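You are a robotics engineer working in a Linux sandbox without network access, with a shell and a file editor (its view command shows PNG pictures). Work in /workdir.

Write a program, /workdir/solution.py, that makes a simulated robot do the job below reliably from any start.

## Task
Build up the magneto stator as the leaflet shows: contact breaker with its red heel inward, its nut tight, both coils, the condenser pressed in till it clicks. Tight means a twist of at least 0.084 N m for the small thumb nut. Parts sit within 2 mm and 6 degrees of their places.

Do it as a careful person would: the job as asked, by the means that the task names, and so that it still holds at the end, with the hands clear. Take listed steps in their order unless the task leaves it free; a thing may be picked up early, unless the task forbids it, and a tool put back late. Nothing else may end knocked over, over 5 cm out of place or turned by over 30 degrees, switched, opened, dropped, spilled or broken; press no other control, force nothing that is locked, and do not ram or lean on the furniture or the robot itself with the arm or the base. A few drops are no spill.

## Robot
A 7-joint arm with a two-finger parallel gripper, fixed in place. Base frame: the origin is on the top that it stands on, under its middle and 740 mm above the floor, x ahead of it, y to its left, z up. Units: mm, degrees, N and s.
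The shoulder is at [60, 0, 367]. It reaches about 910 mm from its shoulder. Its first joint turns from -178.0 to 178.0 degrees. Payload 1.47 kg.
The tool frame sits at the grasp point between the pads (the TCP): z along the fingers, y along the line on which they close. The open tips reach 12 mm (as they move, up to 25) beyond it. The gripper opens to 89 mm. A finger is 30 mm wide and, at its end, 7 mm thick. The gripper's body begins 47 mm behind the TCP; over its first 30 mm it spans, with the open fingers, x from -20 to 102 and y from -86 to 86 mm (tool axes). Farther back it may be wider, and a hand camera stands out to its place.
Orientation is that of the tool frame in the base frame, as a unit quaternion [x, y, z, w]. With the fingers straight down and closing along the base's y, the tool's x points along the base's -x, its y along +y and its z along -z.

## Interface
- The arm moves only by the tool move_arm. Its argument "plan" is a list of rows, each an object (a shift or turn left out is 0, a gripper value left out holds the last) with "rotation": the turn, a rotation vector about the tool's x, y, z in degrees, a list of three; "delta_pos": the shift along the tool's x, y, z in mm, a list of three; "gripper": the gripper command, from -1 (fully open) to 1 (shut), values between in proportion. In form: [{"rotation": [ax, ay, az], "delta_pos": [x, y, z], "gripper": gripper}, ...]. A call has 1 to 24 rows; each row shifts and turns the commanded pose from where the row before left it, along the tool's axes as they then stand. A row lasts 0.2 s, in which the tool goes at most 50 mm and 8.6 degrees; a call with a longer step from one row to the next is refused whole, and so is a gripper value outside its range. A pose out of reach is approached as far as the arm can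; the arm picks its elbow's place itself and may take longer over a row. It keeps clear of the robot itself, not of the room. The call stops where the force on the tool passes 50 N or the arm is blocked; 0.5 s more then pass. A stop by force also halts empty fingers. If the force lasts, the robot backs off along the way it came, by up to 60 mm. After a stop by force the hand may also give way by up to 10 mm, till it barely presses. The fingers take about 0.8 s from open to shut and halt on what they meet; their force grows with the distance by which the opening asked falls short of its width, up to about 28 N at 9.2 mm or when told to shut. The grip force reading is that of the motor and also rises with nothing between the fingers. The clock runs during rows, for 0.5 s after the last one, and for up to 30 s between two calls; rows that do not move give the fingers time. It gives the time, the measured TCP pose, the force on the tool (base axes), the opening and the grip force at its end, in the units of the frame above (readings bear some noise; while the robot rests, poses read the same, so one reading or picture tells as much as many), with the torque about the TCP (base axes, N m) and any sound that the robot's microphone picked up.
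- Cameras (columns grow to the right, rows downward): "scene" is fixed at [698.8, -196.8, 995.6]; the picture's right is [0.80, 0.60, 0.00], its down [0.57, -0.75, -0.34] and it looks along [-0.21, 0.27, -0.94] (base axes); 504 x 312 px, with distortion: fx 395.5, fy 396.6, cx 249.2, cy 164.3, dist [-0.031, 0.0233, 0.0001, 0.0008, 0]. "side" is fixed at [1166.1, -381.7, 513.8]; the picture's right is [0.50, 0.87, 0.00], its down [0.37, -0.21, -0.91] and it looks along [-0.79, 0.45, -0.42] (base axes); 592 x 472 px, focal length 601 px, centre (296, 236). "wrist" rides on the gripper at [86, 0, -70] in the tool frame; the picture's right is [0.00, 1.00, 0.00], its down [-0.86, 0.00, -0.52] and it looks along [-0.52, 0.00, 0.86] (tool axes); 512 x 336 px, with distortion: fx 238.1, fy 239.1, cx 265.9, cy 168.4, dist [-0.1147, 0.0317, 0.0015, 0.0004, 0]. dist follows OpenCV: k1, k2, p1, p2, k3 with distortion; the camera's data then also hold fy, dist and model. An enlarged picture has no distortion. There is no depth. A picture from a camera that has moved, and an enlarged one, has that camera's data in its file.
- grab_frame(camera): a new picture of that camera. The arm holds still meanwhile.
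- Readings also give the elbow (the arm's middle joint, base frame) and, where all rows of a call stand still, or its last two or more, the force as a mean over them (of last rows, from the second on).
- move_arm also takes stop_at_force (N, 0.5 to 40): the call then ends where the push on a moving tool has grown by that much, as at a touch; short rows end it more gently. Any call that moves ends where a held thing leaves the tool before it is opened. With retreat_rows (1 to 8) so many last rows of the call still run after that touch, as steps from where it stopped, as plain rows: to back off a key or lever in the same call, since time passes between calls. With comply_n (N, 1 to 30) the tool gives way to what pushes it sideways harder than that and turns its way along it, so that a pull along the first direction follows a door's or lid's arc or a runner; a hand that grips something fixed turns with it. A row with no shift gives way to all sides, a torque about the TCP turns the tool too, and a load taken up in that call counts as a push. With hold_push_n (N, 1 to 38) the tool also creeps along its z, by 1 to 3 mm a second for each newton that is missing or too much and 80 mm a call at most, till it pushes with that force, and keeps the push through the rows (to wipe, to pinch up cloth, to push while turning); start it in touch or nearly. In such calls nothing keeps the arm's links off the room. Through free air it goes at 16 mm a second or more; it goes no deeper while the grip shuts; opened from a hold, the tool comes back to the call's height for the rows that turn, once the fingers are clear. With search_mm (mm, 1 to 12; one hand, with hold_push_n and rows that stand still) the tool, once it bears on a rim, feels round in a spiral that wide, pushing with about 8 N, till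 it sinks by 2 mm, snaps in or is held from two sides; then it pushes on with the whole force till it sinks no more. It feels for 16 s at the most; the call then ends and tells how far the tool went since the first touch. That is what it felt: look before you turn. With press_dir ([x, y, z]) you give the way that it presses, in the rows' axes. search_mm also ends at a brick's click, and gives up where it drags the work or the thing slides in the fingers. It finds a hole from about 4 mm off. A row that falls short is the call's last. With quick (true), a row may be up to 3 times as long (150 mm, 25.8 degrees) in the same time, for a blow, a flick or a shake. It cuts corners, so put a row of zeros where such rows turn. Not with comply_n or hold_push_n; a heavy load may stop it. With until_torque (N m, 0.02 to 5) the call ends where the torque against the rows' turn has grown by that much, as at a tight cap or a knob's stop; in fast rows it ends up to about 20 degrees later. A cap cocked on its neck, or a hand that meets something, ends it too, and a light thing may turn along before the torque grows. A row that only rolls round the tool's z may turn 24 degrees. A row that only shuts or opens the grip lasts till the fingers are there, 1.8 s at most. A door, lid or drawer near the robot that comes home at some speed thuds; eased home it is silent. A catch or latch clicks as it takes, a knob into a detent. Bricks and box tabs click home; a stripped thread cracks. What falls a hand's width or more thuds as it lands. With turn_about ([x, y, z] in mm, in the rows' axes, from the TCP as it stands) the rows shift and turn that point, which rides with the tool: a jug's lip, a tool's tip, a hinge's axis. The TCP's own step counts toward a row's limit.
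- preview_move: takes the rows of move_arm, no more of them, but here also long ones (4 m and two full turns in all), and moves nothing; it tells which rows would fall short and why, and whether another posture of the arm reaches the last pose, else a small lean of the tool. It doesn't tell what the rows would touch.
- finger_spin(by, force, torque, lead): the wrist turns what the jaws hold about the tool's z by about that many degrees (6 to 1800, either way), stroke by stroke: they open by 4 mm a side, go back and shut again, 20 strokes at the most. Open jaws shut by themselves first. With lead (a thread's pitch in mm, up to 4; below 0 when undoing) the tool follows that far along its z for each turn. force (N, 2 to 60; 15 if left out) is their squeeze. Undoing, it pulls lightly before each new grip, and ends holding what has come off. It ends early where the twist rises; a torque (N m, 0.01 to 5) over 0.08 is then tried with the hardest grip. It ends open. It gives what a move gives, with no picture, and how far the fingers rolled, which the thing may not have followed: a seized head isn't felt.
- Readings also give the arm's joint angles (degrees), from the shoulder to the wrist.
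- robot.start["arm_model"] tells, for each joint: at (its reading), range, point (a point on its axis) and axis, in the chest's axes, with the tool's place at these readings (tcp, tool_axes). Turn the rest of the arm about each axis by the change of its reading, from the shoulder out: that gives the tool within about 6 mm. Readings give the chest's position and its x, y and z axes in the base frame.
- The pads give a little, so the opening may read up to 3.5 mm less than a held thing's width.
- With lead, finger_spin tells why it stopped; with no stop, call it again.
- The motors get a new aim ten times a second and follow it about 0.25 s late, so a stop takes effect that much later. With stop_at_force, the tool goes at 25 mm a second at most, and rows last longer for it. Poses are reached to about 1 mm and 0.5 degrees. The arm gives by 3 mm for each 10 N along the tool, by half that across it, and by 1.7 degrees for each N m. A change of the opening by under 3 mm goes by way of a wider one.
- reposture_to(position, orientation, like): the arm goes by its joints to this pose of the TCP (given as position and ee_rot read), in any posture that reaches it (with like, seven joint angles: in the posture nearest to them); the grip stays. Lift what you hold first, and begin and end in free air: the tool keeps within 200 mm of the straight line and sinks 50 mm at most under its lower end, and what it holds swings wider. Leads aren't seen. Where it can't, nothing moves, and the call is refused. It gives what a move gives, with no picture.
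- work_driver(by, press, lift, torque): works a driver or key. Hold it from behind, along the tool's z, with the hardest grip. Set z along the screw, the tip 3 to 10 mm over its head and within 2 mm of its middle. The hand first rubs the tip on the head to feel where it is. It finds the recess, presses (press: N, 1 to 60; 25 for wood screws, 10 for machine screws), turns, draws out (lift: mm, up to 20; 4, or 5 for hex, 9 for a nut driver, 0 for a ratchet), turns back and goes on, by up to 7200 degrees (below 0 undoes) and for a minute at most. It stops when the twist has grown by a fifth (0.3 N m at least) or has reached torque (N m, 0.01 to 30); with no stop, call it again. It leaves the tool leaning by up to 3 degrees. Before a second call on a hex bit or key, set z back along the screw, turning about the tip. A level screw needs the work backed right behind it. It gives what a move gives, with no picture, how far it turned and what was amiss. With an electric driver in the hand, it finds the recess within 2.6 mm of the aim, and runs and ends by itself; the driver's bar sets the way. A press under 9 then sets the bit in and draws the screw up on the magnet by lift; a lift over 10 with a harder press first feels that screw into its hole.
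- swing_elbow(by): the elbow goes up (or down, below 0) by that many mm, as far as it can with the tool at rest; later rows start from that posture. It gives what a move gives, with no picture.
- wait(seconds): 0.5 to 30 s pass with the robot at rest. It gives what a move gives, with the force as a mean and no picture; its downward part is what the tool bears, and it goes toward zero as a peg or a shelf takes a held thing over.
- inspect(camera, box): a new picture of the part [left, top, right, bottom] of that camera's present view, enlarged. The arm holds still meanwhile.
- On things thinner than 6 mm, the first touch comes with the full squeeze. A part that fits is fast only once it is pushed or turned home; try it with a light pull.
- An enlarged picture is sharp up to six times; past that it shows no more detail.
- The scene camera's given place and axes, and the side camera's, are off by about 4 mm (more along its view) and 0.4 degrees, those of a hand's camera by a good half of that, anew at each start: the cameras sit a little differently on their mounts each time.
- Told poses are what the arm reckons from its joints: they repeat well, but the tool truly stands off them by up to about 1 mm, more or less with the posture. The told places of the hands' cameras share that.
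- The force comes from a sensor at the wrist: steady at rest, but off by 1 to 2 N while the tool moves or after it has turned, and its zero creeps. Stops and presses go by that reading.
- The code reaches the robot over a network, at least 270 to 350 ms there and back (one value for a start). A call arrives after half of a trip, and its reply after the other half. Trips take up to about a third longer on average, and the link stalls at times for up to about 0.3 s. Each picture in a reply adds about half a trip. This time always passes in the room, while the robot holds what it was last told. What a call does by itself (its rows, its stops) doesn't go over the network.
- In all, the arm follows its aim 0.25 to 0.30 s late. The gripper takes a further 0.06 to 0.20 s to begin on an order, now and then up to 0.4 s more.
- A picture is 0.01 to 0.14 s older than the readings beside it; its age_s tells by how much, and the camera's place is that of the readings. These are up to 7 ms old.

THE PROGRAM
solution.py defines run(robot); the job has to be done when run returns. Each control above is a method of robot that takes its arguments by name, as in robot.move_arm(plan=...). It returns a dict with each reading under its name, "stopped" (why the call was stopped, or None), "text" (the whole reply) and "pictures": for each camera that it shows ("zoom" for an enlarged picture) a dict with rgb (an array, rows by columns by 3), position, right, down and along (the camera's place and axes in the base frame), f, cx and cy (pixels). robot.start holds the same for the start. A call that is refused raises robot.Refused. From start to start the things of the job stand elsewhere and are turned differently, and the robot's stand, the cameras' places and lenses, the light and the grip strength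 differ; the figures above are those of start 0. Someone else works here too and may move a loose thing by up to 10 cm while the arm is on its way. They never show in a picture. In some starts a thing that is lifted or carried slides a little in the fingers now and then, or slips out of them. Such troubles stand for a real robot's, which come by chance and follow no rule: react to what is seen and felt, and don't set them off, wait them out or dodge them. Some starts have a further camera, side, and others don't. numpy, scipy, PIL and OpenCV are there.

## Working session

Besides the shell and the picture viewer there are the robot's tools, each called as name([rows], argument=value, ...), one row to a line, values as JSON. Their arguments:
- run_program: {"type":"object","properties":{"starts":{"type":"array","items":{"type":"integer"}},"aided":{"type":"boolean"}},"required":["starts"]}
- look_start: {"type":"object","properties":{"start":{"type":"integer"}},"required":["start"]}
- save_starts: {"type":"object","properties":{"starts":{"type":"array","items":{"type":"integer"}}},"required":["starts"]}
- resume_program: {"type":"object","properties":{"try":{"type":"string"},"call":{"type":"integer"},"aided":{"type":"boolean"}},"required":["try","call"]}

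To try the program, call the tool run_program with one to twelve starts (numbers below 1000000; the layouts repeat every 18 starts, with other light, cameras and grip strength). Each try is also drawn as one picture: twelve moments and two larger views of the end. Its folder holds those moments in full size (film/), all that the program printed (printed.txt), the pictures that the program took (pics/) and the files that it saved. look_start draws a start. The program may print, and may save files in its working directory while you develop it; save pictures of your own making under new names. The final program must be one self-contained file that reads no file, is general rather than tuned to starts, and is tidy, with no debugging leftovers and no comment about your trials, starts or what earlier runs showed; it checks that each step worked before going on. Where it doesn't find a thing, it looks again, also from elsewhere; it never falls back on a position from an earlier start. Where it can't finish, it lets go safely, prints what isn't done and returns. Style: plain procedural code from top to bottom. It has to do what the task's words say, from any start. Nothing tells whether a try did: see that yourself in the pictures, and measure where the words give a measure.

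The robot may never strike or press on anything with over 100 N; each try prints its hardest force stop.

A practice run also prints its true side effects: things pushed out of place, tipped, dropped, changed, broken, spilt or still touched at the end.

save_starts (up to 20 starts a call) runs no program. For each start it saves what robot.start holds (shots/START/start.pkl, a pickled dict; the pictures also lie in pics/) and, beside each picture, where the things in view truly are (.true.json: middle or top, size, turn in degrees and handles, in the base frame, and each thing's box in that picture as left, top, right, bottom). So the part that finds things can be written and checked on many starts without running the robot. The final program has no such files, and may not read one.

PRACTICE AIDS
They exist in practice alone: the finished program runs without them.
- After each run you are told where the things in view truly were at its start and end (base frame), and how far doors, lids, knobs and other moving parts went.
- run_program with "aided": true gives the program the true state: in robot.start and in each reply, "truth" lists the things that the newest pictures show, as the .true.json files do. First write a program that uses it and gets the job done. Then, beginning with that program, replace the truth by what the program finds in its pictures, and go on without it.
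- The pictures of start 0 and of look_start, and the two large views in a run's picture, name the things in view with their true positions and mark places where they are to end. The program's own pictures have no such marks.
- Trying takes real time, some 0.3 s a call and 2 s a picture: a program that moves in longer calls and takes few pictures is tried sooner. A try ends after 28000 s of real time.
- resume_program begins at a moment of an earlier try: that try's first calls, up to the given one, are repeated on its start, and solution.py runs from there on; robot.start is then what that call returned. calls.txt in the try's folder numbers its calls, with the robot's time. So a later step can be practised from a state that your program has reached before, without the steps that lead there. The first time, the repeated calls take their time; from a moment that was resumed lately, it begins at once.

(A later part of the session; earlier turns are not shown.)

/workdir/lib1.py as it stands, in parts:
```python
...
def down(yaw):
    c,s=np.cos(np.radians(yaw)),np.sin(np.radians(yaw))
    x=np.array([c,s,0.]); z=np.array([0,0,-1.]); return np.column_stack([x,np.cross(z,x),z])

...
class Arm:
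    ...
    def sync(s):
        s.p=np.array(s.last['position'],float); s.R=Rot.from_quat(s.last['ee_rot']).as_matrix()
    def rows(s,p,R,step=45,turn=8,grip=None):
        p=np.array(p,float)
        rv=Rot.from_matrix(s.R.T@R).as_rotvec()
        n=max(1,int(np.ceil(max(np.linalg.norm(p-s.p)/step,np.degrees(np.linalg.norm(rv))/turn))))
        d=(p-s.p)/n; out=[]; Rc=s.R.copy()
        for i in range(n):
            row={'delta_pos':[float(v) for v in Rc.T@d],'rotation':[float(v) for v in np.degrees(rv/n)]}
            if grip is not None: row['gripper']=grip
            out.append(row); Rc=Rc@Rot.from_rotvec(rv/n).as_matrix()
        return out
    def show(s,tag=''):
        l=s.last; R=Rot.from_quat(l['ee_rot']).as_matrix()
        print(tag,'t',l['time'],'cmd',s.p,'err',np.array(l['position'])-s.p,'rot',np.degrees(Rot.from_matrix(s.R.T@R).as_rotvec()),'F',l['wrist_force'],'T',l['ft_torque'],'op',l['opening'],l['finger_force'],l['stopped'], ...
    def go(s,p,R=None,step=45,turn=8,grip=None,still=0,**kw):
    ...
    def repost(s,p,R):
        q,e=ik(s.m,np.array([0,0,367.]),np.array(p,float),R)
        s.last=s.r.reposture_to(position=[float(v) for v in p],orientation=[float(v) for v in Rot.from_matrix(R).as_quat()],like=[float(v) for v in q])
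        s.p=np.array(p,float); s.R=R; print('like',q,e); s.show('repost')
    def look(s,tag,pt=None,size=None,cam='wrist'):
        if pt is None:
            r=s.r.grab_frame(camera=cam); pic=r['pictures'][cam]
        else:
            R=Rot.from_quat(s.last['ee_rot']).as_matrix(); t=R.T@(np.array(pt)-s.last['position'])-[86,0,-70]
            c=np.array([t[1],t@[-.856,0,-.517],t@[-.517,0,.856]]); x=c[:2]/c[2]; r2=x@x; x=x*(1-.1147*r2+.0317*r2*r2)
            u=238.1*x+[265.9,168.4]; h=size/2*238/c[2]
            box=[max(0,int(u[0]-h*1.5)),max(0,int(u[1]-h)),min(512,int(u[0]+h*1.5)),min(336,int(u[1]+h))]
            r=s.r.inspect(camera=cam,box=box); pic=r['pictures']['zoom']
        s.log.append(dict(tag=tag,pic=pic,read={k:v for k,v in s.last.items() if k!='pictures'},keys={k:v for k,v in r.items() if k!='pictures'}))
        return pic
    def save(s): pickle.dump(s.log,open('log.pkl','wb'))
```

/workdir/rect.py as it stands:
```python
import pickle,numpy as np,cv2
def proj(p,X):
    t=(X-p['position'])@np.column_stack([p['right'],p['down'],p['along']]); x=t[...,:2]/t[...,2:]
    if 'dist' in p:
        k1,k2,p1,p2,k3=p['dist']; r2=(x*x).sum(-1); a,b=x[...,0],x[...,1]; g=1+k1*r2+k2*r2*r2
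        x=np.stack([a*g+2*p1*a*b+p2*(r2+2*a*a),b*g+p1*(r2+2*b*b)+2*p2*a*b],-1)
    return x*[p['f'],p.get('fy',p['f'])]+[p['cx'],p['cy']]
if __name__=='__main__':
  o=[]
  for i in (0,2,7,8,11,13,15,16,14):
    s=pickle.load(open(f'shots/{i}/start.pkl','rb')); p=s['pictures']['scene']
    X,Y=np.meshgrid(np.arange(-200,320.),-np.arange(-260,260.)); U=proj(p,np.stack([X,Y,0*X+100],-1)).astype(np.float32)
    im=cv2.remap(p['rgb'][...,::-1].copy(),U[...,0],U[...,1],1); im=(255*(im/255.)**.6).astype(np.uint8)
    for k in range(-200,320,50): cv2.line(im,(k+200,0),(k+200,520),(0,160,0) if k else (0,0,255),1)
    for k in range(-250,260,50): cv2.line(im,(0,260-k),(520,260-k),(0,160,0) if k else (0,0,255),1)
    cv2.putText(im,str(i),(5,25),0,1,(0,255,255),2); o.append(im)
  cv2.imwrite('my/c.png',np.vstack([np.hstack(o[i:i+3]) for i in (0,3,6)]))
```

```bash
cd /workdir; cat lib1.py > solution.py; cat >> solution.py <<'EOF'
def side(a,tag,c,size):
    p=a.r.start['pictures']['side']; t=(np.array(c)-p['position'])@np.column_stack([p['right'],p['down'],p['along']]); u=t[:2]/t[2]*p['f']+[p['cx'],p['cy']]; h=size/2*p['f']/t[2]
    r=a.r.inspect(camera='side',box=[max(0,int(u[0]-h*1.25)),max(0,int(u[1]-h)),min(592,int(u[0]+h*1.25)),min(472,int(u[1]+h))])
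    a.log.append(dict(tag=tag,pic=r['pictures']['zoom'],read={k:v for k,v in a.last.items() if k!='pictures'}))
def jgo(a,p,R,q):
    try:
        a.last=a.r.reposture_to(position=[float(v) for v in p],orientation=[float(v) for v in Rot.from_matrix(R).as_quat()],like=[float(v) for v in q])
        a.p=np.array(p,float); a.R=R; a.show('repost')
    except a.r.Refused as e: print('REFUSED',p,e)
def run(robot):
    a=Arm(robot)
    P=np.array([640,-80,230.])
    a.repost(P,down(150))
    for g in (-1,0,0.3,0.55):
        a.go(P,grip=g,still=3); side(a,'back%g'%g,P+[0,0,50],190)
    side(a,'backall',P+[0,0,130],400)
    a.go(P,down(60),grip=0.3); side(a,'side',P+[-0,30,50],220); side(a,'sideall',P+[0,0,130],400)
    a.repost([330,130,130],down(68))
    jgo(a,[260,130,130],down(68),[35,0,0,150,165,-20,165])
    jgo(a,[183,130,130],down(68),[47,0,0,160,165,-20,165])
    for g in (0.3,-1):
        a.go(a.p,grip=g,still=3)
        print(robot.preview_move(plan=[{'delta_pos':[0,0,10]}]*9)['text'])
    a.go(a.p,grip=0.3,still=3)
    a.go([183,130,90],stop_at_force=8); side(a,'near',a.p,260)
    print(robot.preview_move(plan=[{'delta_pos':[0,0,5]}]*9)['text'])
    a.go([183,130,54],stop_at_force=8); side(a,'near',a.p,260); print(a.last['text'])
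    a.look('near')
    robot.inspect(camera='scene',box=[110,30,250,150])
    a.go([183,130,120])
    a.save()
EOF
```

```text
(no output)
```

run_program(starts=[0], aided=true)

```text
start 0: the program ran to its end; ended at 46 s after 29 calls; force stops 0; side effects: none; picture: runs/005_start0/film.png
truly, at the start (base frame, mm): stator plate middle [507.0, -23.0, 26.0], turned 74.0 degrees; ignition coil middle [183.0, 130.0, 30.0], turned 158.0 degrees; lighting coil middle [748.0, 148.0, 30.0], turned 160.0 degrees; contact breaker middle [296.0, 50.0, 32.0], turned 9.0 degrees; small thumb nut middle [295.0, 123.0, 31.0], turned 1.0 degrees; condenser middle [646.0, 71.0, 34.0], turned 173.0 degrees; stator parts board middle [261.0, 82.0, 14.0], turned 2.0 degrees
truly, at the end (base frame, mm): stator plate middle [507.0, -23.0, 26.0], turned 74.0 degrees; ignition coil middle [183.0, 130.0, 30.0], turned 158.0 degrees; lighting coil middle [748.0, 148.0, 30.0], turned 160.0 degrees; contact breaker middle [296.0, 50.0, 32.0], turned 9.0 degrees; small thumb nut middle [295.0, 123.0, 31.0], turned 1.0 degrees; condenser middle [646.0, 71.0, 34.0], turned 173.0 degrees; stator parts board middle [261.0, 82.0, 14.0], turned 2.0 degrees; stator leaflet middle [435.0, 336.0, 133.0], turned 2.0 degrees
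0.2 -0.4 -0.1] rot [-0.06  0.1   0.02] F [0.1, -0.1, 0.1] T [0.05, -0.01, 0.02] op 30.8 0.1 None [111.1, -2.4, -62.0, 157.8, 174.4, -23.3, 166.4]
go t 33.3 cmd [183. 130. 130.] err [ 0.  -0.3  0. ] rot [-0.22  0.13  0.02] F [0.0, -0.1, 0.2] T [0.04, -0.03, 0.02] op 30.8 0.1 None [110.9, -2.3, -61.8, 157.8, 174.4, -23.3, 166.4]
would fall short: row 3, 4, 5, 6, 7, 8, 9 (row 3: joint 1, 7 at its end (1 is at the shoulder); short by 11.0 mm and 0.0 degrees; no clear posture reaches the last pose from here; it does with the tool turned by [11.0, 28.0, 0.0] degrees about the base axes)
go t 35.9 cmd [183. 130. 130.] err [ 0.  -0.3 -0.1] rot [-0.22  0.13  0.02] F [-0.2, 0.0, 0.2] T [0.04, -0.05, 0.02] op 88.7 0.1 None [110.9, -2.3, -61.8, 157.8, 174.5, -23.2, 166.3]
would fall short: row 1, 2, 3, 4, 5, 6, 7, 8, 9 (row 1: joint 5 at its end (1 is at the shoulder); short by 8.0 mm and 0.0 degrees; no clear posture reaches the last pose from here)
go t 38.5 cmd [183. 130. 130.] err [ 0.  -0.3 -0.2] rot [-0.22  0.13  0.02] F [0.1, 0.0, 0.0] T [0.03, -0.02, 0.02] op 31.2 0.0 None [110.9, -2.2, -61.9, 157.8, 174.5, -23.2, 166.2]
go t 40.7 cmd [183. 130.  90.] err [-0.1 -0.1 20.9] rot [0.03 0.16 0.17] F [0.0, -0.1, 0.1] T [0.02, 0.0, 0.01] op 31.2 0.2 None [174.7, -5.3, -123.0, 158.3, 166.5, -19.2, 176.5]
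would fall short: row 1, 2, 3, 4, 5, 6, 7, 8, 9 (row 1: joint 1, 7 at its end (1 is at the shoulder); short by 4.0 mm and 0.0 degrees; no clear posture reaches the last pose from here; it does with the tool turned by [6.0, 14.0, 0.0] degrees about the base axes)
go t 42.7 cmd [183. 130.  54.] err [-0.4 -0.5 55.9] rot [0.03 0.16 0.02] F [0.1, -0.1, 0.0] T [0.01, 0.02, 0.0] op 31.2 0.1 None [176.5, -5.4, -124.8, 158.3, 166.5, -18.9, 176.5]
time: 42.7
position: [182.6, 129.5, 109.9]
ee_rot: [0.829, 0.559, 0.001, -0.001]
wrist_force: [0.1, -0.1, 0.0]
ft_torque: [0.01, 0.02, 0.0]
opening: 31.2
finger_force: 0.1
joint angles: [176.5, -5.4, -124.8, 158.3, 166.5, -18.9, 176.5]
elbow: [120.1, 40.1, 656.0]
out of reach, approached as far as the arm can: row 1 (row 1: joint 1, 7 at its end (1 is at the shoulder); short by 35.0 mm and 0.0 degrees)
joints allow a turn about the tool's z of: [0.0, -360.0]
chest position: [-0.0, 0.1, 367.1]
chest axes: [[1.0, 0.0, 0.0], [0.0, 1.0, 0.0], [0.0, 0.0, 1.0]]
go t 45.8 cmd [183. 130. 120.] err [ 0.3 -0.8  3.8] rot [ 0.16 -0.03  0.02] F [0.2, 0.0, 0.1] T [0.0, 0.04, -0.01] op 31.2 0.0 None [157.7, -1.5, -110.1, 157.6, 176.6, -21.9, 162.8]
```

```bash
cd /workdir; head -16 runs/005_start0/printed.txt | cut -c1-230; cat > fit6.py <<'EOF'
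import pickle,numpy as np,cv2
from rect import proj
from scipy.spatial.transform import Rotation as Rot
L=pickle.load(open('runs/005_start0/log.pkl','rb')); o=[]
for l in L[:7]:
    R=Rot.from_quat(l['read']['ee_rot']).as_matrix(); p=np.array(l['read']['position']); k=1.25 if 'all' in l['tag'] else 2.5
    A,B=np.meshgrid((np.arange(500)-250)/k,(np.arange(500)-430+(-30 if 'all' in l['tag'] else 10))/k)
    X=np.stack([A,0*A,B] if 'side' in l['tag'] else [0*A,A,B],-1)@R.T+p
    U=proj(l['pic'],X).astype(np.float32); im=cv2.remap(l['pic']['rgb'][...,::-1].copy(),U[...,0],U[...,1],1); im=(255*(im/255.)**.55).astype(np.uint8)
    for a in range(-200,201,10 if k>2 else 20):
        for b in range(-400,40,10 if k>2 else 20):
            j=np.abs(A[0]-a).argmin(); i=np.abs(B[:,0]-b).argmin(); cv2.circle(im,(j,i),1,(0,0,255) if a%(50 if k>2 else 100)==0 or b%(50 if k>2 else 100)==0 else (0,200,0),-1)
    cv2.putText(im,l['tag']+' %g'%l['read']['opening'],(5,20),0,.7,(0,255,255),2); o.append(im)
o+=[cv2.resize(l['pic']['rgb'][...,::-1],(500,500)) for l in L[8:10]]
cv2.imwrite('my/a.png',np.vstack([np.hstack(o[i:i+3]) for i in (0,3,6)]))
EOF
python3 fit6.py
```

```text
like [  -7.85   27.45    0.     96.34    0.     56.21 -157.85] 5.648070483561346e-13
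repost t 6.6 cmd [640. -80. 230.] err [ 0.6  0.  -0.9] rot [0.14 0.08 0.02] F [-0.1, -0.2, 0.2] T [0.02, -0.01, 0.0] op 88.7 0.0 None [-9.2, 27.7, 1.6, 96.1, -1.0, 56.3, -157.2]
go t 8.3 cmd [640. -80. 230.] err [ 0.5 -0.3 -0.5] rot [ 0.11 -0.03  0.13] F [-0.1, 0.1, 0.0] T [-0.03, -0.01, 0.0] op 88.7 0.1 None [-9.2, 27.6, 1.6, 96.2, -1.0, 56.3, -157.1]
go t 11.1 cmd [640. -80. 230.] err [ 0.5 -0.2 -0.6] rot [ 0.11 -0.03  0.13] F [-0.2, 0.1, -0.2] T [-0.02, -0.02, 0.0] op 44.8 0.1 None [-9.2, 27.6, 1.6, 96.2, -1.0, 56.3, -157.1]
go t 13.7 cmd [640. -80. 230.] err [ 0.5 -0.3 -0.6] rot [ 0.11 -0.03  0.13] F [0.1, 0.0, 0.0] T [-0.02, 0.02, 0.0] op 30.8 0.1 None [-9.2, 27.6, 1.6, 96.2, -1.0, 56.3, -157.1]
go t 16.1 cmd [640. -80. 230.] err [ 0.5 -0.3 -0.6] rot [ 0.11 -0.03  0.13] F [-0.1, 0.0, 0.1] T [-0.01, -0.01, 0.0] op 19.9 0.1 None [-9.2, 27.6, 1.6, 96.2, -1.0, 56.3, -157.1]
go t 20.4 cmd [640. -80. 230.] err [ 0.1  0.1 -0.7] rot [0.26 0.02 0.25] F [0.0, 0.4, -0.2] T [-0.08, 0.03, -0.01] op 30.8 0.0 None [2.1, 28.1, -11.9, 96.0, 6.7, 56.7, -71.8]
like [ 25.71  -6.02   0.   163.63   0.01  22.4  -42.3 ] 5.982769835100044e-10
repost t 23.9 cmd [330. 130. 130.] err [ 0.  -0.2  0.5] rot [-0.22  0.13  0.17] F [-0.2, 0.2, 0.0] T [-0.05, 0.0, -0.01] op 30.8 0.1 None [23.4, -6.2, 2.5, 163.8, 0.4, 22.2, -42.3]
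repost t 28.7 cmd [260. 130. 130.] err [-0.3  0.1  0. ] rot [-0.06  0.1   0.02] F [0.0, 0.0, 0.1] T [0.03, -0.02, 0.02] op 30.8 0.0 None [19.5, 8.3, 15.2, 145.8, 175.3, -26.2, 150.8]
repost t 31.6 cmd [183. 130. 130.] err [-0.2 -0.4 -0.1] rot [-0.06  0.1   0.02] F [0.1, -0.1, 0.1] T [0.05, -0.01, 0.02] op 30.8 0.1 None [111.1, -2.4, -62.0, 157.8, 174.4, -23.3, 166.4]
go t 33.3 cmd [183. 130. 130.] err [ 0.  -0.3  0. ] rot [-0.22  0.13  0.02] F [0.0, -0.1, 0.2] T [0.04, -0.03, 0.02] op 30.8 0.1 None [110.9, -2.3, -61.8, 157.8, 174.4, -23.3, 166.4]
would fall short: row 3, 4, 5, 6, 7, 8, 9 (row 3: joint 1, 7 at its end (1 is at the shoulder); short by 11.0 mm and 0.0 degrees; no clear posture reaches the last pose from here; it does with the tool turned by [11.0, 28.0, 0.0] 
go t 35.9 cmd [183. 130. 130.] err [ 0.  -0.3 -0.1] rot [-0.22  0.13  0.02] F [-0.2, 0.0, 0.2] T [0.04, -0.05, 0.02] op 88.7 0.1 None [110.9, -2.3, -61.8, 157.8, 174.5, -23.2, 166.3]
would fall short: row 1, 2, 3, 4, 5, 6, 7, 8, 9 (row 1: joint 5 at its end (1 is at the shoulder); short by 8.0 mm and 0.0 degrees; no clear posture reaches the last pose from here)
go t 38.5 cmd [183. 130. 130.] err [ 0.  -0.3 -0.2] rot [-0.22  0.13  0.02] F [0.1, 0.0, 0.0] T [0.03, -0.02, 0.02] op 31.2 0.0 None [110.9, -2.2, -61.9, 157.8, 174.5, -23.2, 166.2]
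```

View /workdir/my/a.png

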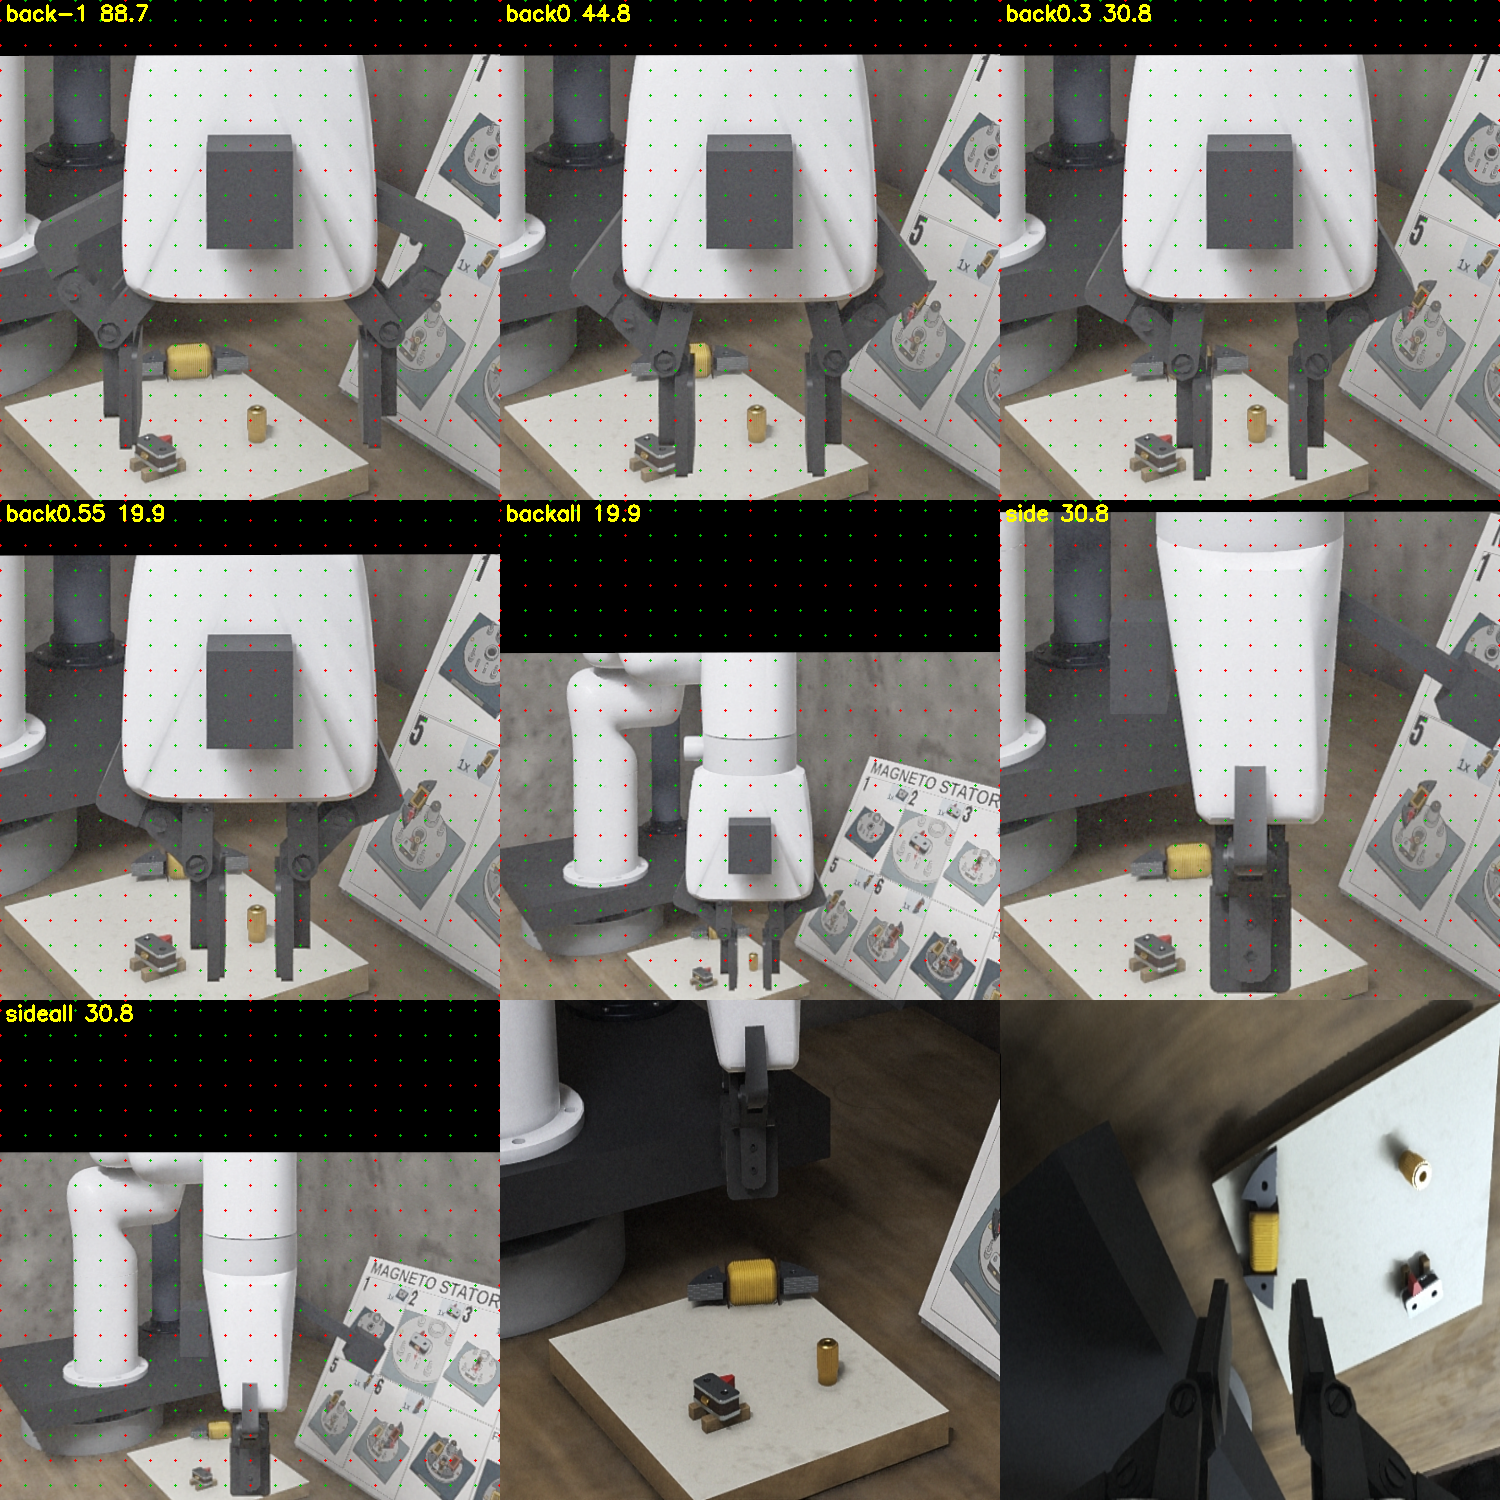

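```bash
cd /workdir; cat lib1.py > solution.py; cat >> solution.py <<'EOF'
def szoom(a,tag,c,size):
    p=a.r.start['pictures']['scene']; t=(np.array(c)-p['position'])@np.column_stack([p['right'],p['down'],p['along']]); u=t[:2]/t[2]*p['f']+[p['cx'],p['cy']]; h=size/2*p['f']/t[2]
    r=a.r.inspect(camera='scene',box=[max(0,int(u[0]-h*1.6)),max(0,int(u[1]-h)),min(504,int(u[0]+h*1.6)),min(312,int(u[1]+h))])
    a.log.append(dict(tag=tag,pic=r['pictures']['zoom'],truth=r.get('truth'),read={k:v for k,v in a.last.items() if k!='pictures'}))
def wbox(a,tag,box):
    r=a.r.inspect(camera='wrist',box=box)
    a.log.append(dict(tag=tag,pic=r['pictures']['zoom'],truth=r.get('truth'),read={k:v for k,v in a.last.items() if k!='pictures'}))
def run(robot):
    a=Arm(robot)
    T={t['name']:t for t in robot.start['truth']}
    a.log.append(dict(tag='start',start=robot.start))
    c=np.array(T['stator plate']['centre']); az=np.degrees(np.arctan2(c[1],c[0]-60))
    szoom(a,'s_b1',np.mean([T[n]['centre'] for n in ('ignition coil','contact breaker','small thumb nut')],0),260)
    szoom(a,'s_b2',np.mean([T[n]['centre'] for n in ('lighting coil','condenser')],0),260)
    szoom(a,'s_plate',c,260)
    a.go([a.p[0],a.p[1],340])
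    for yaw in (120,0,-120):
        a.repost([c[0],c[1],340],down(az+yaw)); wbox(a,'over',[0,0,512,336])
    wbox(a,'fingers',[90,150,440,330])
    for yaw in (-120,0,120):
        a.repost([c[0],c[1],100],down(az+yaw)); a.look('plate',[c[0],c[1],32],105)
        wbox(a,'fingers',[110,170,420,300])
    a.save()
EOF
```

```text
(no output)
```

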